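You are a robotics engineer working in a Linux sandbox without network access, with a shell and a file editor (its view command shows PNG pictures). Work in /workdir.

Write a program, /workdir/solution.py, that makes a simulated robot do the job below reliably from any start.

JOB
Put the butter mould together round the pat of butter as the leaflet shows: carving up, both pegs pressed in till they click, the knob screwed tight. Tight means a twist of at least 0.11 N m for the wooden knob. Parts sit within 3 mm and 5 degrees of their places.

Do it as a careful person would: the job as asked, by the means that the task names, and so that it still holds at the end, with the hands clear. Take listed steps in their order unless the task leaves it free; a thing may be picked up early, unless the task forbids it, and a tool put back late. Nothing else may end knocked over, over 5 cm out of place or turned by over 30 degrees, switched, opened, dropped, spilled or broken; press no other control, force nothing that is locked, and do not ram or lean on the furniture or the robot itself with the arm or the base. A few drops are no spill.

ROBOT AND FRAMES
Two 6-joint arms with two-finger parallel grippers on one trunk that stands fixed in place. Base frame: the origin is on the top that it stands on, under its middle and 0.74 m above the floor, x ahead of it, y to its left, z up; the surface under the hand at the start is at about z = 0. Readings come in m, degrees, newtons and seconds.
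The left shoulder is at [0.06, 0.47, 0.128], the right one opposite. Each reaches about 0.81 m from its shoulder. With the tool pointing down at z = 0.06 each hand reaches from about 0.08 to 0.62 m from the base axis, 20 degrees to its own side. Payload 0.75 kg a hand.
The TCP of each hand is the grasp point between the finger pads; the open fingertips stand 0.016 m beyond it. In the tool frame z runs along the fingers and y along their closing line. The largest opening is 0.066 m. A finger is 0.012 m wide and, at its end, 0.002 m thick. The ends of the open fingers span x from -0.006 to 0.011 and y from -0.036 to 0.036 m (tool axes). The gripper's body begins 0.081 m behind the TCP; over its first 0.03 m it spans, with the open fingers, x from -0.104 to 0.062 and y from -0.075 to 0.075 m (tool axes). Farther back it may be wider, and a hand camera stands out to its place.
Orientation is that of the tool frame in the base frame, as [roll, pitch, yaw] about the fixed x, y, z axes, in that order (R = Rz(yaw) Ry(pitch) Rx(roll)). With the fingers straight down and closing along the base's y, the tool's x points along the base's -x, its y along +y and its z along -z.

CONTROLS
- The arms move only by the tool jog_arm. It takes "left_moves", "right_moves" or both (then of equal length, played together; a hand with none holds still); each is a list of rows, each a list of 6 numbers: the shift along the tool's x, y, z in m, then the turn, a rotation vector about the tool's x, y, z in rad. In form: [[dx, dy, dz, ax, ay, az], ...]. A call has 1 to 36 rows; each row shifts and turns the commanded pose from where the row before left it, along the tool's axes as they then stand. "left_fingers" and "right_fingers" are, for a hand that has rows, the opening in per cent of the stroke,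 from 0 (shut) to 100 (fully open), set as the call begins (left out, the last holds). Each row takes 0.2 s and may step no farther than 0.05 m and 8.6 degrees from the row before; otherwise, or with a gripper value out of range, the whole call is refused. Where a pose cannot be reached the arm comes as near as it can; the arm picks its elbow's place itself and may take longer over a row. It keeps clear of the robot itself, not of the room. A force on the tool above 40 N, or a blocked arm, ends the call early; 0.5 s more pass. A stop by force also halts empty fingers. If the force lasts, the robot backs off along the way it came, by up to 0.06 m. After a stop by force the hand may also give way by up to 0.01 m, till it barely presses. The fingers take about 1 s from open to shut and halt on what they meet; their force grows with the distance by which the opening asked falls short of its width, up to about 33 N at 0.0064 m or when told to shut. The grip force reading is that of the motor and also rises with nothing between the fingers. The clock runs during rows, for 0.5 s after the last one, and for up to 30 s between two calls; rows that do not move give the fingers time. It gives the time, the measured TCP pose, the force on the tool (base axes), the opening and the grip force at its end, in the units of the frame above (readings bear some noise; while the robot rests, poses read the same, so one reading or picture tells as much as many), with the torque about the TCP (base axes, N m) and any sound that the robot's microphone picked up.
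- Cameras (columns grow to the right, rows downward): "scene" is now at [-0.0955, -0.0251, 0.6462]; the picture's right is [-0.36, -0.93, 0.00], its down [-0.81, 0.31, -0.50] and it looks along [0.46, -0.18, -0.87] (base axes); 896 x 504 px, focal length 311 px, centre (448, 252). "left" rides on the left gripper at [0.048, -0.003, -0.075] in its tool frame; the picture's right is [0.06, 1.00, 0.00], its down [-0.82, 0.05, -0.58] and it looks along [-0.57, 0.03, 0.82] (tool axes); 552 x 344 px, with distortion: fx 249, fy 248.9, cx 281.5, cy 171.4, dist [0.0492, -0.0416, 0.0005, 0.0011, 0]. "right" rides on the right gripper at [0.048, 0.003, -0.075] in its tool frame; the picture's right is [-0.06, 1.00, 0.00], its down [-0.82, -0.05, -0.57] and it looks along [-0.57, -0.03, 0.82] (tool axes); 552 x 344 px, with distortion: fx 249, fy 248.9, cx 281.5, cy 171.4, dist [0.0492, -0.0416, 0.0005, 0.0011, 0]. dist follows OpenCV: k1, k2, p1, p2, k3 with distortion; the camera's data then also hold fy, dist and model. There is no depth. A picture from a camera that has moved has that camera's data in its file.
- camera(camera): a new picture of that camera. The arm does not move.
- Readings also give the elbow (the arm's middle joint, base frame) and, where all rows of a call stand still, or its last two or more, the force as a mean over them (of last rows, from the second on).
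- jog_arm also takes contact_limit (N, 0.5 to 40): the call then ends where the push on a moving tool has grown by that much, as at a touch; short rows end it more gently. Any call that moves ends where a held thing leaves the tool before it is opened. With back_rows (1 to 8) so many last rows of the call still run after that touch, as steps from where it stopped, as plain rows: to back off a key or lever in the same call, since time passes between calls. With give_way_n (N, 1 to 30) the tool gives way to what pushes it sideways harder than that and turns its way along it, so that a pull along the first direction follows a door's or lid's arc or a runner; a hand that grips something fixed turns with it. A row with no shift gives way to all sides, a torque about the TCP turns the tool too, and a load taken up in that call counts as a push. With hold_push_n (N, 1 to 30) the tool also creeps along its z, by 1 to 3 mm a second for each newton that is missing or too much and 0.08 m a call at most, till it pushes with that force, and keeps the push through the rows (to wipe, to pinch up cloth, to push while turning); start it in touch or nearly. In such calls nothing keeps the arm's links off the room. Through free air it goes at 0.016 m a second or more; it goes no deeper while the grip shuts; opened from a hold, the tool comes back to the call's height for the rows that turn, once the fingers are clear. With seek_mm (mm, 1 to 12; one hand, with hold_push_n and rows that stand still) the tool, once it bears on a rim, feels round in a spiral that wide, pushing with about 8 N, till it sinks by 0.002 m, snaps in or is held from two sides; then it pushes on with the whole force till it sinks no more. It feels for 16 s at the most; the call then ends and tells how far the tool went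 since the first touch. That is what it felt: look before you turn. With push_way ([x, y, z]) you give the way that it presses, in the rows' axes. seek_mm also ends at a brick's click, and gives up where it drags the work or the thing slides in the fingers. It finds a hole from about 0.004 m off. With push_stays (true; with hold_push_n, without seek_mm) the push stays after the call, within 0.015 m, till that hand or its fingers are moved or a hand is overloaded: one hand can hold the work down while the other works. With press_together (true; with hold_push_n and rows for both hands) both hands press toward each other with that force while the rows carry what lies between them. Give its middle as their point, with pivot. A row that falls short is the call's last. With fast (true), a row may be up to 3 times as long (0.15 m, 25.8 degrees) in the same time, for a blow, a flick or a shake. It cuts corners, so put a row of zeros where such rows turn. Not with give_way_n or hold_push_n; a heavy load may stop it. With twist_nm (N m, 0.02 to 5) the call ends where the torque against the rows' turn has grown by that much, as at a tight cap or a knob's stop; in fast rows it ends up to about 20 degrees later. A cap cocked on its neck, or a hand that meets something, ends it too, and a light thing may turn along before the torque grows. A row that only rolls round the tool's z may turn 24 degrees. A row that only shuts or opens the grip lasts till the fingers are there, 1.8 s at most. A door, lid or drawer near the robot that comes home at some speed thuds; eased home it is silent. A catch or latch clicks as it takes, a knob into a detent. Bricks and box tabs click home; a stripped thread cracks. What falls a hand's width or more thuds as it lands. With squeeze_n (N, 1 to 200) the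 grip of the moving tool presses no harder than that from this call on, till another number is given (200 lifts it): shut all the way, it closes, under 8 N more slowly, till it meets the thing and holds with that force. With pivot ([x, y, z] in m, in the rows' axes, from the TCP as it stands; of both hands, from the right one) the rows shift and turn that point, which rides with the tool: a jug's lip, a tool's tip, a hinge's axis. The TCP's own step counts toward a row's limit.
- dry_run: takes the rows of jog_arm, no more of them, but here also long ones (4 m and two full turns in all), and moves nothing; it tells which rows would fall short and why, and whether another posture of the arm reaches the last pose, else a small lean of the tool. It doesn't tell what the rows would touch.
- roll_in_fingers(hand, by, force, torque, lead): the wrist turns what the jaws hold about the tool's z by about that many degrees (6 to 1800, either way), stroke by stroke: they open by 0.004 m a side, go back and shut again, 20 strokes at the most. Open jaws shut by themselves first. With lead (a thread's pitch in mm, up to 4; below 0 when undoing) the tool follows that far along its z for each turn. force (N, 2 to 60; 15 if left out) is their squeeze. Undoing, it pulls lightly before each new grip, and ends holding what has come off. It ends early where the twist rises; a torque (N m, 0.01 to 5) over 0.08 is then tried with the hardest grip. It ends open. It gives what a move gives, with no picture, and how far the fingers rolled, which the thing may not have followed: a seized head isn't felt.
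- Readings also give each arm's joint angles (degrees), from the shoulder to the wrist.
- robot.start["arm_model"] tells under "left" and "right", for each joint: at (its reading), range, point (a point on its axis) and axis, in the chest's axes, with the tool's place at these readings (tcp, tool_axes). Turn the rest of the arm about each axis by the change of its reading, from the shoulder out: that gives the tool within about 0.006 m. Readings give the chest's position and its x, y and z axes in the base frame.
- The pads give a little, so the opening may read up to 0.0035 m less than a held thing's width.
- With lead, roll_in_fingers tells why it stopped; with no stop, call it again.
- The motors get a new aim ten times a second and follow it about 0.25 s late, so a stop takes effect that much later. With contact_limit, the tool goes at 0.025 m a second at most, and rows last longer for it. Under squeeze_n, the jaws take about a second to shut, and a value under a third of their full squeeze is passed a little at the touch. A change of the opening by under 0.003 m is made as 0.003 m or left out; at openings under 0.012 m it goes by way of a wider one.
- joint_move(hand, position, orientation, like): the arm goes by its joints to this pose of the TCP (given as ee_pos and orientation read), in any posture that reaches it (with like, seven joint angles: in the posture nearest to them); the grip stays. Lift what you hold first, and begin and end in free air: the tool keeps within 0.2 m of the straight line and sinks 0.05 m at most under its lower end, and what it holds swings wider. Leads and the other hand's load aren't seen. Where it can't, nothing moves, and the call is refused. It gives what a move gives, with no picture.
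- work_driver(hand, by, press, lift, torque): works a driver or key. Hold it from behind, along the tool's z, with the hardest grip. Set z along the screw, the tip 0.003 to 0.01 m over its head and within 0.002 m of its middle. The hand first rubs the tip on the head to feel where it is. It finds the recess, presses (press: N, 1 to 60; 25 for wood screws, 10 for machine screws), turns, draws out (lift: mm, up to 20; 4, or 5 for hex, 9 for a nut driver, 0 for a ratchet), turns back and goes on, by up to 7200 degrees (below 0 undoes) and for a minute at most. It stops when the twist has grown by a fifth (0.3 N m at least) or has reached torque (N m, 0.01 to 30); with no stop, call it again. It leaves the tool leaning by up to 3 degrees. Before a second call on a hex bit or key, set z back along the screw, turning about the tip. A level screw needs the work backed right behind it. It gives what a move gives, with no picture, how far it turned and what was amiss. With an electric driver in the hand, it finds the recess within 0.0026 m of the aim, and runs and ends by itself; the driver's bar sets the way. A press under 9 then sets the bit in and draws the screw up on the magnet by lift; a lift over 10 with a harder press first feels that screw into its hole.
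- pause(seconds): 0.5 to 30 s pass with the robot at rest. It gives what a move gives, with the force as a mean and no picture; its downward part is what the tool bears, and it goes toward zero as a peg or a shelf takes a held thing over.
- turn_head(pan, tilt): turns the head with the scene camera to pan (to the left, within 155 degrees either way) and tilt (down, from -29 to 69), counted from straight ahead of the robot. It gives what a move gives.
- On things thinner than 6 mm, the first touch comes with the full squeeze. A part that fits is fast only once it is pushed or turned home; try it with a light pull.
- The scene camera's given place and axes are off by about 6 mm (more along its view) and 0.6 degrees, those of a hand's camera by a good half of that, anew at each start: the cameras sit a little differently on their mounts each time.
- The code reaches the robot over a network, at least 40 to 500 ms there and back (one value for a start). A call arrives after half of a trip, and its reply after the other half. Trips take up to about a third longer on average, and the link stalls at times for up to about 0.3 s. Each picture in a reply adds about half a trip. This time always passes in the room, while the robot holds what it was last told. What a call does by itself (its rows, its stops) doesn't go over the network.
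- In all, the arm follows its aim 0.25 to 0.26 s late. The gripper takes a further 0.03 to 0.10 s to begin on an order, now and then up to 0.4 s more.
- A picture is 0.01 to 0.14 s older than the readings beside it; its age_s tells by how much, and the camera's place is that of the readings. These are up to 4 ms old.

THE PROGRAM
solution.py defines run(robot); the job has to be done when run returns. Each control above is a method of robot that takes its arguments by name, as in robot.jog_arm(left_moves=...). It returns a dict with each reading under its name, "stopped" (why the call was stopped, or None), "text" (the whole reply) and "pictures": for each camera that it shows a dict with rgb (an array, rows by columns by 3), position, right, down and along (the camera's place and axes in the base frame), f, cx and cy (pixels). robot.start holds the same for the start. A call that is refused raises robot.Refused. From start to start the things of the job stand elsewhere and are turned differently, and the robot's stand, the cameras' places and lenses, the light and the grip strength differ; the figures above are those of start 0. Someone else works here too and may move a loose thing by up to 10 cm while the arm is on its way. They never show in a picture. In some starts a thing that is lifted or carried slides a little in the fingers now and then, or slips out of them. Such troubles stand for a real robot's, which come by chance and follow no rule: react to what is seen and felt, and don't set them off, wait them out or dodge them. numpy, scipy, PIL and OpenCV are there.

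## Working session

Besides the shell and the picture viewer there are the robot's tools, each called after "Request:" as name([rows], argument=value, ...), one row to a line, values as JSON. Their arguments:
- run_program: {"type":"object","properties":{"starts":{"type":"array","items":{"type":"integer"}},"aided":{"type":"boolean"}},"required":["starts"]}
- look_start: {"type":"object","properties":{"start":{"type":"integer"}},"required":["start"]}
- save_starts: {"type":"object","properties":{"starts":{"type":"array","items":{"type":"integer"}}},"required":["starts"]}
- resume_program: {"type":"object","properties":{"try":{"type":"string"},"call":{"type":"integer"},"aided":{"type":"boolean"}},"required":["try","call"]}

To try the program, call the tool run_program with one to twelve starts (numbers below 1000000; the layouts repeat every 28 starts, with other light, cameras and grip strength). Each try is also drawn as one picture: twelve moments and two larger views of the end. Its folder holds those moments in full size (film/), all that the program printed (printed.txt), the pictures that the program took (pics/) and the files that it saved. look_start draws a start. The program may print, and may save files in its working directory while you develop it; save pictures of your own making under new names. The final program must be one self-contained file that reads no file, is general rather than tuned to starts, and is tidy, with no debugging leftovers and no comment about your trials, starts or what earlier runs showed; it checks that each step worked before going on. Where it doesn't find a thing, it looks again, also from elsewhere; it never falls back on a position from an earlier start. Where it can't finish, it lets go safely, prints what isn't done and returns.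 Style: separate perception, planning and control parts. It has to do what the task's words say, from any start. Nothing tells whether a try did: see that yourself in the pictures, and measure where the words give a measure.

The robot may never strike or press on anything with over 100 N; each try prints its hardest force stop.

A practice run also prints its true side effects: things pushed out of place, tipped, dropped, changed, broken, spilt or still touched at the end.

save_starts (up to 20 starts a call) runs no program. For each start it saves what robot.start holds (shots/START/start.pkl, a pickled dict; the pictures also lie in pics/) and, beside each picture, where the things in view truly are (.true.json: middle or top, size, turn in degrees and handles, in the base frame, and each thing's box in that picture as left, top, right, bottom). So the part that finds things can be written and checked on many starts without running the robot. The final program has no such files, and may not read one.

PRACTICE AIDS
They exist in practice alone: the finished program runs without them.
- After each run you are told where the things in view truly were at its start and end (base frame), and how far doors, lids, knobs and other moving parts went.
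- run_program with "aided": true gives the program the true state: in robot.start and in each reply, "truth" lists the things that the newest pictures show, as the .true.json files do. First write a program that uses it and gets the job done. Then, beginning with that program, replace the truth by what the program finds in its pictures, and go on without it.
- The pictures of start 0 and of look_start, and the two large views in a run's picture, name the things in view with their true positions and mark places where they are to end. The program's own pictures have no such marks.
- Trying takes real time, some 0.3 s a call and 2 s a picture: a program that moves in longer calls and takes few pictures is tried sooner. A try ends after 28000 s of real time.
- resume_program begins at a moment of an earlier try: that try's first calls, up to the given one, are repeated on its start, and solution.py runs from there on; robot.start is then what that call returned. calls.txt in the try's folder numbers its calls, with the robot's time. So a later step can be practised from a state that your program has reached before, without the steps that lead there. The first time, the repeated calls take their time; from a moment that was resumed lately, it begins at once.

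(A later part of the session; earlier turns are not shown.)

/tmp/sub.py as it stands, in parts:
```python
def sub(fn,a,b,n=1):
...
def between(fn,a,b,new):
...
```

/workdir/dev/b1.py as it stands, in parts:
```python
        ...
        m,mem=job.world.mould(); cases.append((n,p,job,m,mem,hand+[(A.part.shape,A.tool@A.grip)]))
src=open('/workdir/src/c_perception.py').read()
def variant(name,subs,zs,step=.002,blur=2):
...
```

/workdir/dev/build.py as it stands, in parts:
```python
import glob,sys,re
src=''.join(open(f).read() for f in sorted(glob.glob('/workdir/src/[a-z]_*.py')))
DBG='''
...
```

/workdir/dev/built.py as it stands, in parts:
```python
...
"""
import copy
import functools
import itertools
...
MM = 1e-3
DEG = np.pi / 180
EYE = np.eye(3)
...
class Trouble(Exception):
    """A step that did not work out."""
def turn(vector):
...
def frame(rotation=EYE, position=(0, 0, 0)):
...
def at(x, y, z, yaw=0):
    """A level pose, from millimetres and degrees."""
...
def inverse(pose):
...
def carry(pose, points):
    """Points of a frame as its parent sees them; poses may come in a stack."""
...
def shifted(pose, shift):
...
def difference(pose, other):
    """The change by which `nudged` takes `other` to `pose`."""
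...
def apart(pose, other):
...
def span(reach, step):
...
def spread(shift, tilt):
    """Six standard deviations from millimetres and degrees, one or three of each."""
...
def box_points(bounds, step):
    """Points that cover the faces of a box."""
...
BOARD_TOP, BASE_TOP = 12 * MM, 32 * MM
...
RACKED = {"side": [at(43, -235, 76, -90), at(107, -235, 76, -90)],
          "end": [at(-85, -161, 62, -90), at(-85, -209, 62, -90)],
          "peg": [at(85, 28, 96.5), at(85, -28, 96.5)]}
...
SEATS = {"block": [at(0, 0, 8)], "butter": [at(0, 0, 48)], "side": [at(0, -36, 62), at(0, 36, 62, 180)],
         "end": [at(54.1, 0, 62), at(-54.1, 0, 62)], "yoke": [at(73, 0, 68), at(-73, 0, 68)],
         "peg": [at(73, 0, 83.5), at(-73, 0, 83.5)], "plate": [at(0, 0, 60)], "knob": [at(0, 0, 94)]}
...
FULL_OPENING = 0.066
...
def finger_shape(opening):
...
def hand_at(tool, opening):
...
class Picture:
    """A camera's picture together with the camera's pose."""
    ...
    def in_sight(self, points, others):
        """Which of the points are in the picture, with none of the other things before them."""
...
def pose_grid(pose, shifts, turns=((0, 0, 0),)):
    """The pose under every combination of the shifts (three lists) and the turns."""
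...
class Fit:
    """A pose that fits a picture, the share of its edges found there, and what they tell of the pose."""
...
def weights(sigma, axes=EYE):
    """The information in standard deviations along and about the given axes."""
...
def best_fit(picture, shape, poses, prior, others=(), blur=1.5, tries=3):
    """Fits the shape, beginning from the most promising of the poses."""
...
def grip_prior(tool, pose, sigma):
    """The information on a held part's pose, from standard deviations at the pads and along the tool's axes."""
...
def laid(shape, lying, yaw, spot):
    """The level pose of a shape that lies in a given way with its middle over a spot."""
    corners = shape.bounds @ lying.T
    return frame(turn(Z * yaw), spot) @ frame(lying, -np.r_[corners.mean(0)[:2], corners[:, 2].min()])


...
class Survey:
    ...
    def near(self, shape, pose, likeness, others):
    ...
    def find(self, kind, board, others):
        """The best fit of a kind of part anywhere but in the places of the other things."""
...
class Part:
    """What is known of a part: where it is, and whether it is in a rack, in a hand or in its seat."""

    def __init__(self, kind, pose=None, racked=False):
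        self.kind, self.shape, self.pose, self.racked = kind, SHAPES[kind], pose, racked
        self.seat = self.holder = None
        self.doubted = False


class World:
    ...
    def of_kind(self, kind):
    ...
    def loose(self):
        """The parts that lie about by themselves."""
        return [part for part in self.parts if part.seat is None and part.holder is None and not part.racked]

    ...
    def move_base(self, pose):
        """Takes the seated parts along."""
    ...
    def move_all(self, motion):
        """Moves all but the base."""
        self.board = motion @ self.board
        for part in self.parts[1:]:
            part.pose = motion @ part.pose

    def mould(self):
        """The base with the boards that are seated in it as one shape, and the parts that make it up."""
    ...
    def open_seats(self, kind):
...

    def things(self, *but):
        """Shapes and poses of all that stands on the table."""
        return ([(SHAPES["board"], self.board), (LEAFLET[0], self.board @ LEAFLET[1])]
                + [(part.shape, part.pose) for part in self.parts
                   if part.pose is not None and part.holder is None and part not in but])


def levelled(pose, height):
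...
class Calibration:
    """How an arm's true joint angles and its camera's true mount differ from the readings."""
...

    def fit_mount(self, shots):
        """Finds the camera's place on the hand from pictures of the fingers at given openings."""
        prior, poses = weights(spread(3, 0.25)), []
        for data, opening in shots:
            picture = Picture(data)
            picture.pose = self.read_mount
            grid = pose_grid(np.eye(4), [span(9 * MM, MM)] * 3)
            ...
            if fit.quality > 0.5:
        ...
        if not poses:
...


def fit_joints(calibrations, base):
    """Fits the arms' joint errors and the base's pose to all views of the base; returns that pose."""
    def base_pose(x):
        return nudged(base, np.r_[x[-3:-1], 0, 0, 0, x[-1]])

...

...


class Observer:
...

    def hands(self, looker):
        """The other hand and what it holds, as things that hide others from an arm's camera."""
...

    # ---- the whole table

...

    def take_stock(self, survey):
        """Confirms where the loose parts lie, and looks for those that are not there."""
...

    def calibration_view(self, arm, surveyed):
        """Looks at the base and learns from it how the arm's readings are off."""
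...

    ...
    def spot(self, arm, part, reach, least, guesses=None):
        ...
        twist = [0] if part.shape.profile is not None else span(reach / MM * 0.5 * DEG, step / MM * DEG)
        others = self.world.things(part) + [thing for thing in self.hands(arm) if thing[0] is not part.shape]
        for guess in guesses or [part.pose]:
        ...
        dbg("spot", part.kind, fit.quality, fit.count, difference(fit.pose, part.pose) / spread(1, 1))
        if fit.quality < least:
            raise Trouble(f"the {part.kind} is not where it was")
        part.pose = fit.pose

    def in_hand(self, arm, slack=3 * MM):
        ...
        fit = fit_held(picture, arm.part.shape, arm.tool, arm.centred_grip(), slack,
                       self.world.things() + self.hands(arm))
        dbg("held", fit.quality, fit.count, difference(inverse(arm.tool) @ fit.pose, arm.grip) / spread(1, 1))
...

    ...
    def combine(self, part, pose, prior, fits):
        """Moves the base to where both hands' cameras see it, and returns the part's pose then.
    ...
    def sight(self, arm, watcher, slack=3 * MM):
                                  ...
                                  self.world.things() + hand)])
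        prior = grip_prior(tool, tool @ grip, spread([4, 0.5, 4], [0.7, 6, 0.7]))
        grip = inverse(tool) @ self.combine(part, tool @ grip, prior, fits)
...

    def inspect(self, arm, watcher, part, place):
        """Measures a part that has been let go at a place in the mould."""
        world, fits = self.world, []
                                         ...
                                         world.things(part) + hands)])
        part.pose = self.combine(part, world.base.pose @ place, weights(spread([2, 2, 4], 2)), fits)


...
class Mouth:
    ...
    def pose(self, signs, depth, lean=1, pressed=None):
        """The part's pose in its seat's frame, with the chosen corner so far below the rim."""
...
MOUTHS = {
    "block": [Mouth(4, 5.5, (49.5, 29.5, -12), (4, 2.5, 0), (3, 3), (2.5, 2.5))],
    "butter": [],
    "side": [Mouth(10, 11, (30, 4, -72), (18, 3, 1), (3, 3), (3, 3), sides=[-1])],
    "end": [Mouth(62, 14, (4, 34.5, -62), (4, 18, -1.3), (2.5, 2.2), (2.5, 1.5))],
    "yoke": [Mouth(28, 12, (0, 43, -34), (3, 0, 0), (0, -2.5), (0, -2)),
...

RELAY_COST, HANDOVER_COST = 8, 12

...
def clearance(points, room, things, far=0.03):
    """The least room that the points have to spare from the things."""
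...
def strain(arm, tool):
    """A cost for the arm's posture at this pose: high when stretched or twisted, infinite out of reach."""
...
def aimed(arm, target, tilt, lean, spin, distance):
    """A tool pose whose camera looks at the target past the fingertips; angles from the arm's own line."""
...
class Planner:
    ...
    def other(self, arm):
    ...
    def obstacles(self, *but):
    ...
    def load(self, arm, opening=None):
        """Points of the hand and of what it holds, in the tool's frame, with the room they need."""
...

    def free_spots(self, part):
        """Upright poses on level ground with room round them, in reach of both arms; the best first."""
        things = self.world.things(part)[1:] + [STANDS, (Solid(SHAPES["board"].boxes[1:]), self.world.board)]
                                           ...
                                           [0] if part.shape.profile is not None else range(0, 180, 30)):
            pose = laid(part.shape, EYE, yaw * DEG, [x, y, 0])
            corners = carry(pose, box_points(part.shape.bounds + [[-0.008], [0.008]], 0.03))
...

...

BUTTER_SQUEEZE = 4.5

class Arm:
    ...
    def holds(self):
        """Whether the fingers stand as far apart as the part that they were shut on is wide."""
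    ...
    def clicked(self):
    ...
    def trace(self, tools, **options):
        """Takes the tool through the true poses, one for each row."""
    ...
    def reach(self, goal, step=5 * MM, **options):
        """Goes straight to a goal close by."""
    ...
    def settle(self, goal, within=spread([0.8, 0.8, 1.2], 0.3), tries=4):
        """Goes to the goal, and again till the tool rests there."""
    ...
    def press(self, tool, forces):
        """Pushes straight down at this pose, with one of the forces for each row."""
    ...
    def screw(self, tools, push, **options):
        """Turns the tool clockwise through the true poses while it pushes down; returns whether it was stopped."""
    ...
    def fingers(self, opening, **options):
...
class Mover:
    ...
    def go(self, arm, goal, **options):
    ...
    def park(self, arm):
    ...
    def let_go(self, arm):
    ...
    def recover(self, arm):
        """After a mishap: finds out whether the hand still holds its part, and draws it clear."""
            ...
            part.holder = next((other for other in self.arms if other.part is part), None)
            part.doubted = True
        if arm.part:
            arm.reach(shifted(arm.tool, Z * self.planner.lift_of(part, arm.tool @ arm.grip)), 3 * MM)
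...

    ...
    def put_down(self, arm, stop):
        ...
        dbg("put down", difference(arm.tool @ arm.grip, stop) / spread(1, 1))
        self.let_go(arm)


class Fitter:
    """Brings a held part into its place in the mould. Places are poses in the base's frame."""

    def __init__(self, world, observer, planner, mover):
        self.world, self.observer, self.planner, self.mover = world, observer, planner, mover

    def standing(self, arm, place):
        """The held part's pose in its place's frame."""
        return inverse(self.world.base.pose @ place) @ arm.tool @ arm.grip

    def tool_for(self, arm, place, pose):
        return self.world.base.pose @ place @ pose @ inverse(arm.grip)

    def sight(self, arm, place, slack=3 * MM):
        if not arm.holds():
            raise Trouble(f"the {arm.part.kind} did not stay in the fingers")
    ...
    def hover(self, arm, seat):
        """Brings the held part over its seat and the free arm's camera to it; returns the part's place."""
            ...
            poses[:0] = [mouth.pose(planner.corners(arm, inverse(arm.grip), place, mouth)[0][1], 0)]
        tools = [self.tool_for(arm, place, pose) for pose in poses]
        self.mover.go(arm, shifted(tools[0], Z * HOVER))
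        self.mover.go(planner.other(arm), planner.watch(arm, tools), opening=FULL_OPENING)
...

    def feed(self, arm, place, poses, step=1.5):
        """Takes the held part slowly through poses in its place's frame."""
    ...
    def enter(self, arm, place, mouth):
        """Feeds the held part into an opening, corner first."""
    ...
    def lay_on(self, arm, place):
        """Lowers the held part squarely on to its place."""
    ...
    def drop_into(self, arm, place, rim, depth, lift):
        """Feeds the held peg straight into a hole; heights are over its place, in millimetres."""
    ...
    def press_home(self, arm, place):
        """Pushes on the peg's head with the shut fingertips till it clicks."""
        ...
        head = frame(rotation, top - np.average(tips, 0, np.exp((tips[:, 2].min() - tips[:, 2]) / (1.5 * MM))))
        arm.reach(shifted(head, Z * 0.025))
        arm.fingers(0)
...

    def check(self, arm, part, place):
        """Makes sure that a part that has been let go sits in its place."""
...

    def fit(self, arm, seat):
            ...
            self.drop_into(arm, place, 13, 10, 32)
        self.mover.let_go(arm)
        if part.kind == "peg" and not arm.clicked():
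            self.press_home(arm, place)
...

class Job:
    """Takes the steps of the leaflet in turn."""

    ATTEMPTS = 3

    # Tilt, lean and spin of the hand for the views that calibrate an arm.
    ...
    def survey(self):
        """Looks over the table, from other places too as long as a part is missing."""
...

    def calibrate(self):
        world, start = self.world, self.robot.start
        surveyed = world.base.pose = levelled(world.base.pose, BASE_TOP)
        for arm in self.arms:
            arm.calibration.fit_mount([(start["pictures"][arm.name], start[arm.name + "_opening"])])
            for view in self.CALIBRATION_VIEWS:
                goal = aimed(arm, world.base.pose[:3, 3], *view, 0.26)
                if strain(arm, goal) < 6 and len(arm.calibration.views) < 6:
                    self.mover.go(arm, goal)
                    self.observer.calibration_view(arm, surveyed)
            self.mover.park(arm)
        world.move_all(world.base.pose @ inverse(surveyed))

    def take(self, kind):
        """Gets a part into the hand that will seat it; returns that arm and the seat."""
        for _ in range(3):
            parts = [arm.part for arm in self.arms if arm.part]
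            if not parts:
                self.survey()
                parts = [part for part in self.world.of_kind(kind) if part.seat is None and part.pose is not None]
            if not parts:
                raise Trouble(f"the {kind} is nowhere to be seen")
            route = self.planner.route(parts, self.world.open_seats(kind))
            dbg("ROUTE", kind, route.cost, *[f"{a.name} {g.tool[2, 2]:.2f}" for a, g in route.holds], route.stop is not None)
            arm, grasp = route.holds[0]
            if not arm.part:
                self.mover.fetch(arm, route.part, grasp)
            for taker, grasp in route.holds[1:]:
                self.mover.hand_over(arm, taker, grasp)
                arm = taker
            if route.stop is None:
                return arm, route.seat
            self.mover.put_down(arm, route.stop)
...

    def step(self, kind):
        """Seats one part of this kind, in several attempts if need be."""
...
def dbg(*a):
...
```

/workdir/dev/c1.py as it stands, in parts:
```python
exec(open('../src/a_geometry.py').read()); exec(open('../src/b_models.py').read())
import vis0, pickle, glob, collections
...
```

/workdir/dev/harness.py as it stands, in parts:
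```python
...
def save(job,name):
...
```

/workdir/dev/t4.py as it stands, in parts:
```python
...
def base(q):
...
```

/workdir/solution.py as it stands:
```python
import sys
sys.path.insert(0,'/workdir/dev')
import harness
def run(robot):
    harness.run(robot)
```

```bash
cd /workdir && cat > /tmp/e.py <<'E'
exec(open('/workdir/dev/sub.py').read())
import re,glob
for f in glob.glob('/workdir/src/[a-z]_*.py'):
    s=open(f).read(); s=re.sub(r'\bracked\b','propped',s); open(f,'w').write(s)
sub('d_world.py','''    """What is known of a part: where it is, and whether it is in a rack, in a hand or in its seat."""''',
'''    """What is known of a part: where it is, and whether it is in a hand, in its seat or propped up by a rack or so."""''')
sub('d_world.py','''        """The parts that lie about by themselves."""
        return [part for part in self.parts if part.seat is None and part.holder is None and not part.propped]''',
'''        """The parts that lie about by themselves, or may do so."""
        return [part for part in self.parts
                if part.seat is None and part.holder is None and (part.doubted or not part.propped)]''')
sub('d_world.py','''        for part in self.parts[1:]:
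            part.pose = motion @ part.pose''','''        for part in self.parts[1:]:
            if part.pose is not None:
                part.pose = motion @ part.pose''')
sub('d_world.py','''    def things(self, *but):''','''    def props(self, kind):
        """The free places in racks and in the mould where a part of this kind can stand."""
        places = [self.board @ place for place in RACKED.get(kind, [])]
        places += [self.base.pose @ seat for seat in self.open_seats(kind)]
        return [place for place in places if all(part.pose is None or apart(part.pose, place)[0] > 0.02
                                                 for part in self.of_kind(kind))]

    def things(self, *but):''')
between('e_observer.py','    def hands(self','    # ---- the whole','''    def hands(self, looker, but=None):
        """The other hand and the held parts, as things that hide others from an arm's camera."""
        return ([hand_at(arm.tool, arm.opening) for arm in self.arms if arm is not looker]
                + [(arm.part.shape, arm.tool @ arm.grip) for arm in self.arms if arm.part not in (None, but)])

''')
sub('e_observer.py','[thing for thing in self.hands(arm) if thing[0] is not part.shape]','self.hands(arm, part)')
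sub('e_observer.py','self.world.things() + self.hands(arm))','self.world.things() + self.hands(arm, arm.part))')
sub('e_observer.py','''        if fit.quality < least:
''','''        part.doubted = fit.quality < least
        if part.doubted:
''')
between('e_observer.py','    def take_stock','    def calibration_view','''    def confirmed(self, survey, part):
        """Whether the part is where it was, or at least hidden there."""
        others = self.world.things(part)
        if survey.picture.in_sight(carry(part.pose, part.shape.core), others).mean() < 0.5:
            return True
        fit = survey.near(part.shape, part.pose, survey.likeness(part.kind, others), others)
        dbg("confirm", part.kind, fit.quality, difference(fit.pose, part.pose) / spread(1, 1))
        return fit.quality > self.FOUND and apart(fit.pose, part.pose)[0] < 6 * MM

    def take_stock(self, survey):
        """Confirms where the loose parts lie, and looks for those that are not there."""
        world = self.world
        missing = [part for part in world.loose() if part.pose is None or not self.confirmed(survey, part)]
        for part in missing:
            part.pose = None
        for part in missing:
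            others = world.things()
            fits = [survey.find(part.kind, world.board, others)]
            if part.doubted and part is not world.base and world.base.pose is not None:
                likeness = survey.likeness(part.kind, [])
                fits += [survey.near(part.shape, place, likeness, others) for place in world.props(part.kind)]
            fit = max(fits, key=lambda f: f.quality)
            dbg("find", part.kind, *[f.quality for f in fits], fit.pose is not None and difference(fit.pose, np.eye(4)) / spread(1, 1))
            if fit.quality > self.FOUND:
                part.pose, part.propped = fit.pose, fit is not fits[0]
                world.move_base(world.base.pose) if part is world.base else None

''')
sub('e_observer.py','''                part.pose, part.propped = fit.pose, fit is not fits[0]
                world.move_base(world.base.pose) if part is world.base else None
''','''                part.pose, part.propped = fit.pose, fit is not fits[0]
                if part is world.base:
                    world.move_base(fit.pose)
''')
sub('e_observer.py','''        part.pose = self.combine(part, world.base.pose @ place, weights(spread([2, 2, 4], 2)), fits)''',
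'''        return self.combine(part, world.base.pose @ place, weights(spread([2, 2, 4], 2)), fits)''')
sub('e_observer.py','''"""Measures a part that has been let go at a place in the mould."""''','''"""The measured pose of a part that should be at a place in the mould."""''')
sub('e_observer.py','''        prior = grip_prior(tool, tool @ grip, spread([4, 0.5, 4], [0.7, 6, 0.7]))''','''        if part.kind == "knob" and fits[0][1].quality > self.SEEN:
            fits[1][1] = Fit(None)
        prior = grip_prior(tool, tool @ grip, spread([4, 0.5, 4], [0.7, 6, 0.7]))''')
sub('g_arm.py','BUTTER_SQUEEZE = 4.5','''# The fingers' squeeze in newtons, where it is not their hardest.
BUTTER_SQUEEZE, SCREWING_SQUEEZE = 4.5, 14

# The twist in newton metres that the knob must have taken, with a margin.
TIGHT = 0.14''')
sub('h_job.py','''            part.doubted = True
        if arm.part:''','''            part.doubted = part.holder is None
        if arm.part:''')
sub('h_job.py','''        if part.shape.profile is not None:
            stop =''','''        if part.shape.profile is not None:
            stop =''') if False else None
between('h_job.py','    def check(self','class Job:','''    def stroke(self, arm, place, height, start, end, orbit=0):
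        """The tool poses that turn the knob from one angle to another, clockwise from above for a growing one."""
        angles = np.linspace(start, end, int(np.ceil(abs(end - start) / 8)) + 1)[1:]
        return [self.tool_for(arm, place, at(orbit * np.cos(angle / 20), orbit * np.sin(angle / 20), height, -angle))
                for angle in angles]

    def catch_thread(self, arm, place):
        """Starts the held knob on its stud, and pulls lightly to see the plate come along."""
        plate, angle = self.world.of_kind("plate")[0], 0
        for orbit in (0, 1.5, 2.5):
            arm.trace(self.stroke(arm, place, 13, angle, -SWEEP))
            arm.settle(self.tool_for(arm, place, at(0, 0, 9, SWEEP)), spread([0.7, 0.7, 1.5], 0.5), 3)
            self.feed(arm, place, [at(0, 0, 9, SWEEP), at(0, 0, 4, SWEEP)], 1)
            arm.screw(self.stroke(arm, place, 3, -SWEEP, SWEEP, orbit), 1.5)
            angle = SWEEP
            arm.reach(self.tool_for(arm, place, at(0, 0, 14, -angle)), 2 * MM)
            rise = self.observer.inspect(arm, self.planner.other(arm), plate, plate.seat)[2, 3] - plate.pose[2, 3]
            dbg("plate rose", rise / MM, difference(self.standing(arm, place), np.eye(4)) / spread(1, 1))
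            if rise > 3.5 * MM:
                return self.feed(arm, place, [at(0, 0, 14, -angle), at(0, 0, 3, -angle)])
        raise Trouble("the knob does not catch its thread")

    def tighten(self, arm, place):
        """Screws the knob down stroke by stroke, till the fingers slip on it at a twist that is tight."""
        squeeze, free, due, angle = SCREWING_SQUEEZE, [], False, SWEEP
        for count in range(14):
            height = max(2 - count, -3)
            arm.fingers(arm.taken.width + 9 * MM)
            arm.grip = inverse(arm.taken.tool)
            arm.trace(self.stroke(arm, place, height + 2, angle, -SWEEP))
            arm.fingers(0, squeeze_n=squeeze)
            if not arm.holds():
                raise Trouble("the knob is not on its stud")
            angle = -SWEEP
            if due:
                twists = []
                for angle in range(8 - SWEEP, 80 - SWEEP, 8):
                    arm.screw(self.stroke(arm, place, height, angle - 8, angle), 1.5)
                    twists.append(arm.twist - np.median(free or [0.04]))
                dbg("twists", np.array(twists), "free", np.array(free))
                if np.mean(twists[-6:]) > TIGHT:
                    return
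                squeeze = min(squeeze + 4, 24)
            stopped = arm.screw(self.stroke(arm, place, height, angle, SWEEP), 1.5, twist_nm=0.12)
            free += [] if stopped or count > 4 else [arm.twist]
            due = stopped or count >= 7
            angle = np.clip(-np.arctan2(*self.standing(arm, place)[1::-1, 0]) / DEG, -SWEEP, SWEEP)
            dbg("stroke", count, stopped, angle, arm.twist, arm.opening / MM, self.standing(arm, place)[:3, 3] / MM)
        raise Trouble("the knob does not get tight")

    def check(self, arm, part, place):
        """Makes sure that a part that has been let go sits in its place, looking from afar if need be."""
        part.propped = True
        for again in (False, True):
            if again:
                self.mover.go(arm, self.planner.view(arm, part.pose[:3, 3]), opening=FULL_OPENING)
            try:
                part.pose = self.observer.inspect(arm, self.planner.other(arm), part, place)
            except Trouble:
                continue
            seat = inverse(self.world.base.pose) @ part.pose
            corners = box_points(part.shape.bounds, 1)[1::2]
            miss = np.abs(carry(seat, corners) - carry(place, corners)).max(0)
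            dbg("SEATED", part.kind, difference(seat, place) / spread(1, 1), miss / MM)
            if np.all(miss < np.array(SEATED.get(part.kind, (3, 3, 3.5))) * MM):
                part.seat = seat if part.kind == "butter" else place
                part.pose = self.world.base.pose @ part.seat
                return
        raise Trouble(f"the {part.kind} does not sit in its place")

    def fit(self, arm, seat):
        part = arm.part
        place = self.hover(arm, seat)
        arm.heard = ""
        for mouth in MOUTHS[part.kind]:
            self.enter(arm, place, mouth)
        if part.kind == "end":
            arm.reach(self.tool_for(arm, place, at(0, 0, -2)), 3 * MM)
        elif part.kind == "butter":
            self.lay_on(arm, place)
        elif part.kind == "peg":
            self.drop_into(arm, place, 81, 8, 6)
            self.drop_into(arm, place, 13, 10, 32)
        elif part.kind == "knob":
            self.catch_thread(arm, place)
            self.tighten(arm, place)
        self.mover.let_go(arm)
        if part.kind == "peg":
            self.press_home(arm, place)
        self.check(arm, part, place)


''')
between('h_job.py','        arm.reach(shifted(head, Z * 0.025))','    def stroke','''        for _ in range(3):
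            if arm.clicked():
                return
            arm.reach(shifted(head, Z * 0.025))
            arm.fingers(0)
            arm.settle(shifted(head, Z * 8 * MM), spread([1, 1, 1.5], 0.5))
            arm.reach(shifted(head, Z * 3.5 * MM), 2 * MM)
            for force in range(9, 31, 3):
                arm.press(shifted(head, Z * 3.5 * MM), [force - 4.5, force - 3, force - 1.5, force][2 * (force > 9):])
                dbg("press", force, arm.force, difference(arm.tool, head) / spread(1, 1), arm.heard)
                if arm.clicked():
                    break
            arm.reach(shifted(head, Z * 0.03))
        if not arm.clicked():
            raise Trouble("the peg does not click")

''')
sub('h_job.py','''        part.propped = True
        for again in''','''        for again in''')
sub('h_job.py','''        self.mover.let_go(arm)
        if part.kind == "peg":''','''        part.propped = True
        self.mover.let_go(arm)
        if part.kind == "peg":''')
sub('h_job.py','''        tools = [self.tool_for(arm, place, pose) for pose in poses]
        self.mover.go''','''        if part.kind == "knob":
            poses += [at(0, 0, 0, yaw) for yaw in span(SWEEP, 35)]
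        tools = [self.tool_for(arm, place, pose) for pose in poses]
        self.mover.go''')
sub('f_planning.py','RELAY_COST, HANDOVER_COST','''# How far a seated part's upper corners may be seen off their places, where that is not as for the boards.
SEATED = {"block": (3, 3, 2.5), "butter": (4, 4, 4.5), "peg": (4, 4, 4), "plate": (3.5, 3.5, 6), "knob": (5, 5, 5.5)}

# How far the hand turns either way from the middle of a screwing stroke, in degrees.
SWEEP = 140

RELAY_COST, HANDOVER_COST''')
sub('h_job.py','''class Fitter:''','''class Fitter:''')
sub('h_job.py','''        self.let_go(arm)


class Fitter''','''        self.let_go(arm)

    def give_up(self, arm):
        """Sets down whatever the hand holds, on free ground if it gets there."""
        with contextlib.suppress(Trouble):
            stops = self.planner.free_spots(arm.part, (arm.tool @ arm.grip)[:3, :3])
            stop = next((stop for stop in stops if strain(arm, stop @ inverse(arm.grip)) < 6), None)
            if stop is not None:
                self.go(arm, shifted(stop, Z * 0.025) @ inverse(arm.grip))
        points, room = self.planner.load(arm)
        things, drop = self.planner.obstacles(), 0
        while clearance(carry(shifted(arm.tool, -Z * drop), points), 0 * room, things) > 0:
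            drop += MM
        arm.reach(shifted(arm.tool, -Z * drop), 3 * MM)
        self.let_go(arm)


class Fitter''')
sub('a_geometry.py','import copy\n','import contextlib\nimport copy\n')
sub('f_planning.py','''    def free_spots(self, part):
        """Upright poses on''','''    def free_spots(self, part, lying=EYE):
        """Poses on''')
sub('f_planning.py','pose = laid(part.shape, EYE, yaw * DEG, [x, y, 0])','pose = laid(part.shape, lying, yaw * DEG, [x, y, 0])')
sub('c_perception.py','corners = shape.bounds @ lying.T\n    return frame(turn(Z * yaw)','corners = box_points(shape.bounds, 1) @ lying.T\n    return frame(turn(Z * yaw)')
sub('h_job.py','''    ATTEMPTS = 3
''','''    STEPS = ["block", "butter", "side", "side", "end", "end", "yoke", "yoke", "peg", "peg", "plate", "knob"]
    ATTEMPTS = 5
''')
between('h_job.py','    def calibrate(self):','    def take(self','''    def calibrate(self):
        """Learns each arm's errors from views of the base, which must stay where it is meanwhile."""
        world, start = self.world, self.robot.start
        self.survey()
        if world.base.pose is None:
            raise Trouble("the base is nowhere to be seen")
        surveyed = world.base.pose = levelled(world.base.pose, BASE_TOP)
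        for arm in self.arms:
            arm.calibration = Calibration(arm.name, arm.kinematics)
        for arm in self.arms:
            arm.calibration.fit_mount(start["pictures"][arm.name], start[arm.name + "_opening"])
            for view in self.CALIBRATION_VIEWS:
                goal = aimed(arm, world.base.pose[:3, 3], *view, 0.26)
                if strain(arm, goal) < 6 and len(arm.calibration.views) < 6:
                    self.mover.go(arm, goal)
                    self.observer.calibration_view(arm, surveyed)
            self.mover.park(arm)
        calibrated = world.base.pose
        world.move_all(calibrated @ inverse(surveyed))
        self.survey()
        if world.base.pose is not calibrated or min(len(arm.calibration.views) for arm in self.arms) < 3:
            raise Trouble("the hands' cameras do not see the base where it was")

''')
between('d_world.py','    def fit_mount','\n\ndef fit_joints','''    def fit_mount(self, data, opening):
        """Finds the camera's place on the hand from a picture of the open fingers."""
        picture = Picture(data)
        picture.pose = self.read_mount
        grid = pose_grid(np.eye(4), [span(9 * MM, MM)] * 3)
        fit = best_fit(picture, finger_shape(opening), grid, weights(spread(3, 0.25)))
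        dbg("mount", fit.quality, difference(fit.pose, np.eye(4)) / spread(1, 1))
        if fit.quality > 0.5:
            self.mount = inverse(fit.pose) @ self.read_mount
''')
between('h_job.py','    def step(self',None,'''    def seat(self, kind):
        self.fitter.fit(*self.take(kind))

    def persist(self, action, *arguments):
        """Does something, and after a mishap takes it up afresh."""
        for attempt in range(self.ATTEMPTS):
            try:
                for arm in self.arms if attempt else ():
                    self.mover.recover(arm)
                return action(*arguments)
            except (Trouble, self.robot.Refused) as trouble:
                print(f"Mishap: {trouble}.")
                dbg("MISHAP", trouble)
        raise Trouble("too many mishaps")

    def clear_hands(self):
        for arm in self.arms:
            with contextlib.suppress(Trouble, self.robot.Refused):
                self.mover.recover(arm)
                if arm.part:
                    self.mover.give_up(arm)
                self.mover.park(arm)

    def work(self):
        left = list(self.STEPS)
        with contextlib.suppress(Trouble):
            self.persist(self.calibrate)
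            while left:
                self.persist(self.seat, left[0])
                dbg("DONE", left[0])
                left.pop(0)
        self.clear_hands()
        print(f"Not done: {', '.join(left)}." if left else "The mould is together and its knob is tight.")


def run(robot):
    Job(robot).work()
''')
E
python /tmp/e.py; cat > dev/exp.py <<'E'
from built import *
import built,harness,time,pickle
from harness import save
S=spread(1,1)
RESUME=('039_start29','last')
def main(job):
    a,b=job.arms
    for p in job.world.parts: p.propped=False; p.doubted=False
    pl=job.world.of_kind('plate')[0]; pl.seat=SEATS['plate'][0]; job.world.move_base(job.world.base.pose)
    job.persist(job.seat,'knob'); job.clear_hands()
E
python dev/build.py
```

```text
(no output)
```

Request:
resume_program(try="040_start29", call=522)

```text
start 29: the program ran to its end; ended at 1508 s after 72 calls; force stops 0; side effects: none; picture: runs/047_start29/film.png
truly, at the start (base frame, m): butter mould base middle [0.265, -0.01, 0.022], turned -90.0 degrees; carved print block middle [0.188, 0.228, 0.018], turned -118.0 degrees; butter pat middle [0.33, 0.19, 0.034], turned -90.0 degrees; grooved side board middle [0.373, -0.245, 0.052], turned -90.0 degrees; grooved side board middle [0.437, -0.245, 0.052], turned -90.0 degrees; end board middle [0.245, -0.171, 0.043], turned -90.0 degrees; end board middle [0.245, -0.219, 0.043], turned -90.0 degrees; clamp yoke middle [0.149, -0.163, 0.017], turned 167.0 degrees; clamp yoke middle [0.176, -0.302, 0.029], turned -177.0 degrees; press plate middle [0.43, 0.19, 0.022], turned -90.0 degrees; locking peg middle [0.415, 0.018, 0.06], turned -90.0 degrees; locking peg middle [0.415, -0.038, 0.06], turned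 -90.0 degrees; wooden knob middle [0.432, 0.296, 0.028], turned -85.0 degrees; work board middle [0.33, -0.01, 0.024], turned -90.0 degrees; butter mould leaflet middle [0.595, 0.26, 0.133], turned -90.0 degrees
truly, at the end (base frame, m): butter mould base middle [0.264, -0.008, 0.022], turned -90.0 degrees; grooved side board middle [0.228, -0.008, 0.058], turned -91.0 degrees; grooved side board middle [0.3, -0.008, 0.058], turned 89.0 degrees; end board middle [0.264, 0.046, 0.063], turned 89.0 degrees; end board middle [0.264, -0.062, 0.063], turned -91.0 degrees; clamp yoke middle [0.263, -0.081, 0.083], turned 89.0 degrees; clamp yoke middle [0.265, 0.065, 0.083], turned 89.0 degrees; press plate middle [0.264, -0.008, 0.09], turned -92.0 degrees; locking peg middle [0.264, 0.065, 0.068], turned -80.0 degrees; locking peg middle [0.263, -0.081, 0.068], turned -99.0 degrees; wooden knob middle [0.264, -0.008, 0.11], turned 171.0 degrees; butter mould leaflet middle [0.595, 0.26, 0.133], turned -90.0 degrees
[last call 594 real 178]
```

```bash
cd /workdir && cat runs/047_start29/dbg.txt
```

```text
0 ROUTE knob 0.05 left -1.00 False
523 watch 24 1.73
526 fits 0.77/224 0.70/61 0.79/738 0.00/0
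526 fuse [1. 1. 1.] [-1.57 -1.49  0.37 -0.16  0.21  0.41]
526 base [-0.04 -0.37 -0.22 -0.16  0.12 -0.11]
526 grip [-3.25 -0.36  0.45  0.22 -1.95  0.02]
526 stands [ 2.77 -0.92 21.22 -0.16 -1.88  0.13]
528 settle [-0.69 -0.73 -0.24 -0.12 -0.2  -0.04]
529 settle [-0.68  0.1   1.1   0.11  0.16 -0.12]
534 fits 0.62/273 0.73/153 0.68/716 0.92/146
534 fuse [0.96 0.95 0.97 0.86] [-1.22 -0.62  0.68  0.23 -0.19  0.57]
534 base [-0.24 -0.86  0.07 -0.41  0.68 -0.29]
534 plate rose 10.46 [  -0.03   -1.3    12.49    0.27    1.28 -139.78]
540 stroke 0 False 139.88 0.04 31.0 [-0.14 -0.71  3.79]
545 stroke 1 False 139.99 0.04 30.8 [-0.23 -0.36  2.9 ]
550 stroke 2 False 139.8 0.01 30.8 [-0.76 -0.25  0.18]
555 stroke 3 False 139.9 0.02 31.0 [ 0.08 -0.04  1.  ]
560 stroke 4 False 139.73 0.04 30.8 [-0.43  0.05 -1.  ]
565 stroke 5 False 139.63 0.09 31.0 [ 0.69  0.16 -0.41]
570 EVENT jog_arm stopped in row 3 (left hand): the torque grew by the amount asked; the commanded pose is now the measured one None
571 stroke 6 True -122.8 0.04 30.8 [0.17 0.47 1.76]
583 twists [0.12 0.17 0.2  0.24 0.14 0.23 0.23 0.16 0.22] free [0.04 0.04 0.01 0.02 0.04]
588 fits 0.77/413 0.64/86 0.75/691 0.85/100
588 fuse [0.93 0.91 0.93 0.83] [-1.09 -1.57 -0.04 -0.44  0.5   0.67]
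588 base [-0.11  0.63  0.59  0.61 -0.88 -0.4 ]
588 SEATED knob [ 0.39 -0.2  -0.42  0.44 -1.09  0.24] [0.46 0.27 0.69]
594 [ck last call 594 t=1508 real 178 robot 169 cpu 9]
```

View /workdir/runs/047_start29/film.png

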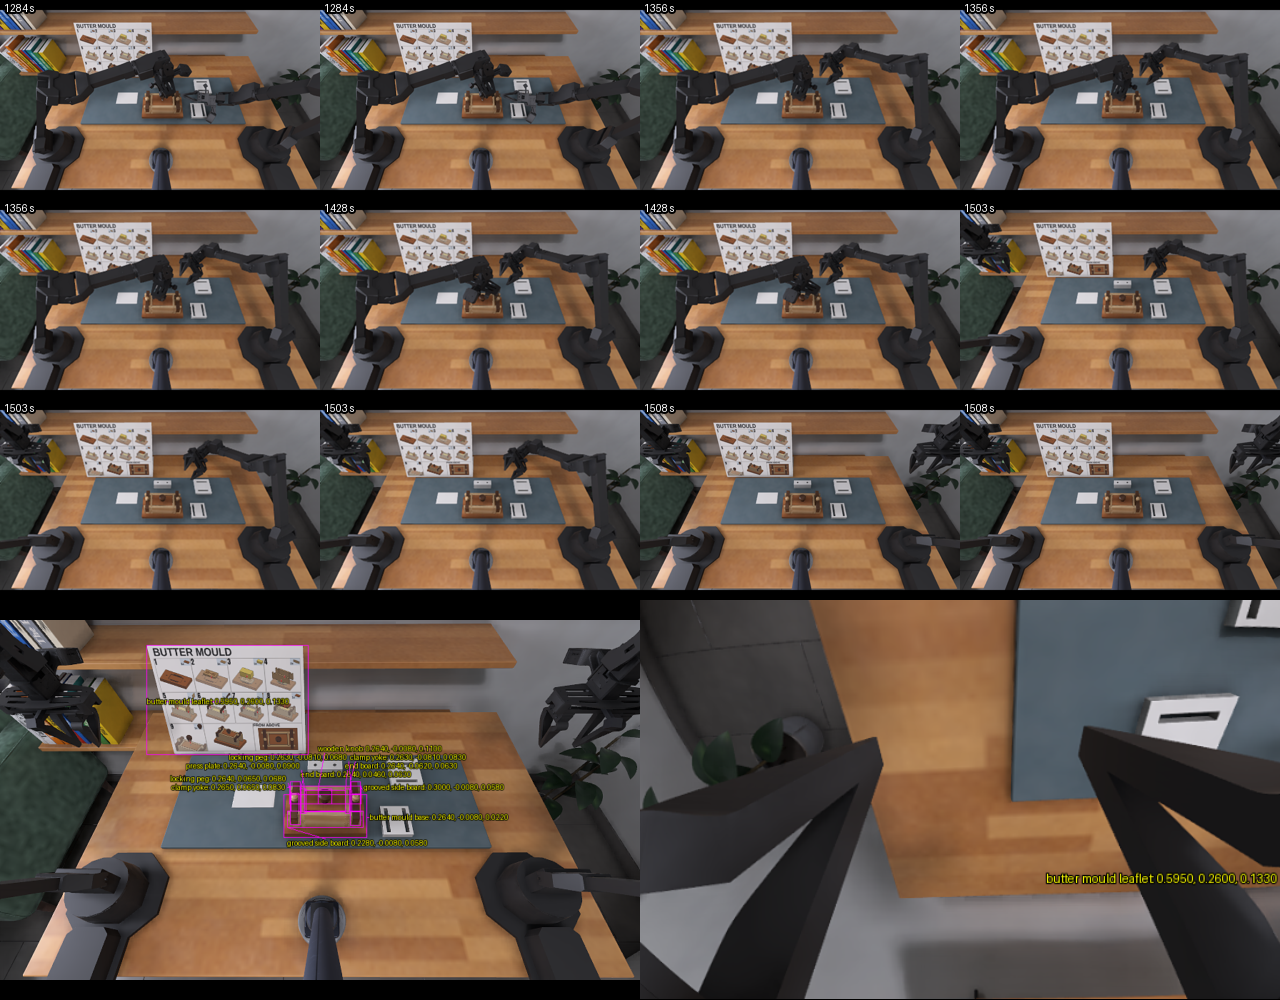

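```bash
cd /workdir && cat > dev/exp_full.py <<'E'
from built import *
import built,harness,time,pickle
from harness import save
S=spread(1,1)
RESUME=None
def main(job):
    job.ATTEMPTS=4
    if not hasattr(job,'done'):
        job.persist(job.calibrate); job.done=0; save(job,'cal')
    while job.done<12:
        job.persist(job.seat,job.STEPS[job.done]); job.done+=1; save(job,f's{job.done}')
    job.clear_hands(); print('ALL DONE')
E
cp dev/exp_full.py dev/exp.py; python dev/build.py; (for i in $(seq 400); do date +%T; free -m | sed -n 2p; ps -eo rss,pcpu,args --sort=-rss | head -6 | cut -c1-90; sleep 30; done > /tmp/mem.log 2>&1 &) ; df -h /workdir | tail -1
```

```text
/dev/vda        252G  3.5G   78G   5% /
```

Request:
run_program(starts=[28,31,32,39])

```text
start 28: the program ran to its end; ended at 867 s after 386 calls; force stops 0; side effects: mould yoke1 is still touched; picture: runs/048_start28/film.png
truly, at the start (base frame, m): butter mould base middle [0.315, -0.06, 0.022], turned -90.0 degrees; carved print block middle [0.235, 0.264, 0.018], turned 169.0 degrees; butter pat middle [0.385, 0.116, 0.034], turned 1.0 degrees; grooved side board middle [0.423, -0.295, 0.052], turned -90.0 degrees; grooved side board middle [0.487, -0.295, 0.052], turned -90.0 degrees; end board middle [0.295, -0.221, 0.043], turned -90.0 degrees; end board middle [0.295, -0.269, 0.043], turned -90.0 degrees; clamp yoke middle [0.19, -0.256, 0.023], turned 128.0 degrees; clamp yoke middle [0.272, -0.431, 0.029], turned 172.0 degrees; press plate middle [0.48, 0.14, 0.022], turned -90.0 degrees; locking peg middle [0.465, -0.032, 0.06], turned -90.0 degrees; locking peg middle [0.465, -0.088, 0.06], turned -90.0 degrees; wooden knob middle [0.401, 0.306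, 0.028], turned -9.0 degrees; work board middle [0.38, -0.06, 0.024], turned -90.0 degrees; butter mould leaflet middle [0.645, 0.21, 0.133], turned -90.0 degrees
truly, at the end (base frame, m): butter mould base middle [0.316, -0.057, 0.022], turned -89.0 degrees; carved print block middle [0.316, -0.057, 0.034], turned 91.0 degrees; butter pat middle [0.319, -0.058, 0.06], turned -89.0 degrees; grooved side board middle [0.28, -0.057, 0.058], turned -89.0 degrees; grooved side board middle [0.402, -0.058, 0.03], turned 88.0 degrees; end board middle [0.322, -0.003, 0.063], turned -89.0 degrees; end board middle [0.323, -0.111, 0.063], turned -88.0 degrees; clamp yoke middle [0.314, -0.13, 0.07], turned 91.0 degrees; clamp yoke middle [0.323, -0.131, 0.128], turned 91.0 degrees; press plate middle [0.48, 0.14, 0.022], turned -90.0 degrees; locking peg middle [0.465, -0.032, 0.06], turned -90.0 degrees; locking peg middle [0.465, -0.088, 0.06], turned -90.0 degrees; wooden knob middle [0.401, 0.306, 0.028], turned -9.0 degrees; work board middle [0.38, -0.06, 0.024], turned -90.0 degrees; butter mould leaflet middle [0.645, 0.21, 0.133], turned -90.0 degrees
Mishap: the mould is not to be seen where it should be.
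Mishap: the yoke does not sit in its place.
Mishap: the mould is not to be seen where it should be.
Mishap: the mould is not to be seen where it should be.
EXC Trouble('too many mishaps') ['persist:2157']
[last call 386 real 657]

start 31: the program ran to its end; ended at 1426 s after 685 calls; force stops 0; side effects: none; picture: runs/048_start31/film.png
truly, at the start (base frame, m): butter mould base middle [0.31, 0.021, 0.022], turned -90.0 degrees; carved print block middle [0.179, 0.133, 0.013], turned 8.0 degrees; butter pat middle [0.376, 0.221, 0.034], turned -90.0 degrees; grooved side board middle [0.417, -0.214, 0.052], turned -90.0 degrees; grooved side board middle [0.481, -0.214, 0.052], turned -90.0 degrees; end board middle [0.289, -0.14, 0.043], turned -90.0 degrees; end board middle [0.289, -0.188, 0.043], turned -90.0 degrees; clamp yoke middle [0.236, -0.385, 0.017], turned -121.0 degrees; clamp yoke middle [0.195, -0.191, 0.017], turned 164.0 degrees; press plate middle [0.48, 0.107, 0.022], turned -4.0 degrees; locking peg middle [0.46, 0.049, 0.06], turned -90.0 degrees; locking peg middle [0.46, -0.007, 0.06], turned -90.0 degrees; wooden knob middle [0.44, 0.308, 0.028], turned 132.0 degrees; work board middle [0.375, 0.021, 0.024], turned -90.0 degrees; butter mould leaflet middle [0.654, 0.274, 0.133], turned -90.0 degrees
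truly, at the end (base frame, m): butter mould base middle [0.309, 0.02, 0.022], turned -90.0 degrees; carved print block middle [0.309, 0.02, 0.034], turned -91.0 degrees; butter pat middle [0.311, 0.019, 0.06], turned -90.0 degrees; grooved side board middle [0.273, 0.021, 0.058], turned -91.0 degrees; grooved side board middle [0.345, 0.02, 0.058], turned 89.0 degrees; end board middle [0.309, 0.074, 0.063], turned 90.0 degrees; end board middle [0.308, -0.034, 0.063], turned -91.0 degrees; clamp yoke middle [0.31, 0.093, 0.083], turned 89.0 degrees; clamp yoke middle [0.307, -0.053, 0.083], turned 89.0 degrees; press plate middle [0.309, 0.02, 0.09], turned 87.0 degrees; locking peg middle [0.309, 0.093, 0.068], turned -65.0 degrees; locking peg middle [0.308, -0.053, 0.068], turned -123.0 degrees; wooden knob middle [0.309, 0.02, 0.11], turned 39.0 degrees; butter mould leaflet middle [0.654, 0.274, 0.133], turned -90.0 degrees
Mishap: the end finds no way in.
Mishap: something is in the way of the right arm.
Mishap: something is in the way of the right arm.
ALL DONE
[last call 685 real 1035]

start 32: the program ran to its end; ended at 838 s after 362 calls; force stops 0; side effects: mould yoke0 is still touched; picture: runs/048_start32/film.png
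truly, at the start (base frame, m): butter mould base middle [0.315, -0.06, 0.022], turned -90.0 degrees; carved print block middle [0.233, 0.151, 0.018], turned -23.0 degrees; butter pat middle [0.401, 0.119, 0.034], turned 77.0 degrees; grooved side board middle [0.423, -0.295, 0.052], turned -90.0 degrees; grooved side board middle [0.487, -0.295, 0.052], turned -90.0 degrees; end board middle [0.295, -0.221, 0.043], turned -90.0 degrees; end board middle [0.295, -0.269, 0.043], turned -90.0 degrees; clamp yoke middle [0.243, -0.416, 0.029], turned -175.0 degrees; clamp yoke middle [0.189, -0.23, 0.017], turned -12.0 degrees; press plate middle [0.48, 0.14, 0.022], turned -90.0 degrees; locking peg middle [0.465, -0.032, 0.06], turned -90.0 degrees; locking peg middle [0.465, -0.088, 0.06], turned -90.0 degrees; wooden knob middle [0.402, 0.325, 0.028], turned 92.0 degrees; work board middle [0.38, -0.06, 0.024], turned -90.0 degrees; butter mould leaflet middle [0.645, 0.21, 0.133], turned -90.0 degrees
truly, at the end (base frame, m): butter mould base middle [0.314, -0.059, 0.022], turned -90.0 degrees; butter pat middle [0.31, -0.061, 0.06], turned 90.0 degrees; grooved side board middle [0.277, -0.059, 0.058], turned -90.0 degrees; grooved side board middle [0.349, -0.059, 0.058], turned 90.0 degrees; end board middle [0.313, -0.005, 0.063], turned -90.0 degrees; end board middle [0.313, -0.113, 0.063], turned -90.0 degrees; clamp yoke middle [0.316, 0.009, 0.117], turned 90.0 degrees; clamp yoke middle [0.313, -0.132, 0.083], turned -90.0 degrees; press plate middle [0.48, 0.14, 0.022], turned -90.0 degrees; locking peg middle [0.465, -0.032, 0.06], turned -90.0 degrees; locking peg middle [0.465, -0.088, 0.06], turned -90.0 degrees; wooden knob middle [0.402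, 0.325, 0.028], turned 92.0 degrees; work board middle [0.38, -0.06, 0.024], turned -90.0 degrees; butter mould leaflet middle [0.645, 0.21, 0.133], turned -90.0 degrees
Mishap: something is in the way of the right arm.
Mishap: something is in the way of the right arm.
Mishap: something is in the way of the right arm.
Mishap: something is in the way of the right arm.
EXC Trouble('too many mishaps') ['persist:2157']
[last call 362 real 588]

start 39: the program ran to its end; ended at 1354 s after 676 calls; force stops 0; side effects: none; picture: runs/048_start39/film.png
truly, at the start (base frame, m): butter mould base middle [0.255, -0.072, 0.022], turned -89.0 degrees; carved print block middle [0.15, 0.222, 0.015], turned 74.0 degrees; butter pat middle [0.318, 0.128, 0.034], turned -89.0 degrees; grooved side board middle [0.366, -0.306, 0.052], turned -89.0 degrees; grooved side board middle [0.43, -0.306, 0.052], turned -89.0 degrees; end board middle [0.237, -0.234, 0.043], turned -89.0 degrees; end board middle [0.238, -0.282, 0.043], turned -89.0 degrees; clamp yoke middle [0.211, -0.391, 0.029], turned 71.0 degrees; clamp yoke middle [0.134, -0.302, 0.008], turned -159.0 degrees; press plate middle [0.419, 0.107, 0.022], turned 117.0 degrees; locking peg middle [0.405, -0.043, 0.06], turned -89.0 degrees; locking peg middle [0.406, -0.099, 0.06], turned -89.0 degrees; wooden knob middle [0.335, 0.28, 0.028], turned 160.0 degrees; work board middle [0.32, -0.072, 0.024], turned -89.0 degrees; butter mould leaflet middle [0.595, 0.21, 0.133], turned -90.0 degrees
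truly, at the end (base frame, m): butter mould base middle [0.258, -0.043, 0.022], turned -85.0 degrees; butter pat middle [0.258, -0.045, 0.06], turned -86.0 degrees; grooved side board middle [0.221, -0.046, 0.058], turned -86.0 degrees; grooved side board middle [0.293, -0.04, 0.058], turned 94.0 degrees; end board middle [0.253, 0.011, 0.063], turned -86.0 degrees; end board middle [0.261, -0.097, 0.063], turned -86.0 degrees; clamp yoke middle [0.262, -0.116, 0.083], turned 94.0 degrees; clamp yoke middle [0.251, 0.029, 0.083], turned 94.0 degrees; press plate middle [0.228, -0.044, 0.109], turned 94.0 degrees; locking peg middle [0.251, 0.03, 0.069], turned -74.0 degrees; locking peg middle [0.263, -0.116, 0.069], turned -123.0 degrees; wooden knob middle [0.208, -0.046, 0.106], turned 88.0 degrees; butter mould leaflet middle [0.595, 0.21, 0.133], turned -90.0 degrees
Mishap: the butter is not where it was.
Mishap: the knob is not on its stud.
Mishap: the knob is not where it was.
Mishap: the knob is not where it was.
Mishap: the knob is nowhere to be seen.
EXC Trouble('too many mishaps') ['persist:2157']
[last call 676 real 1042]
```

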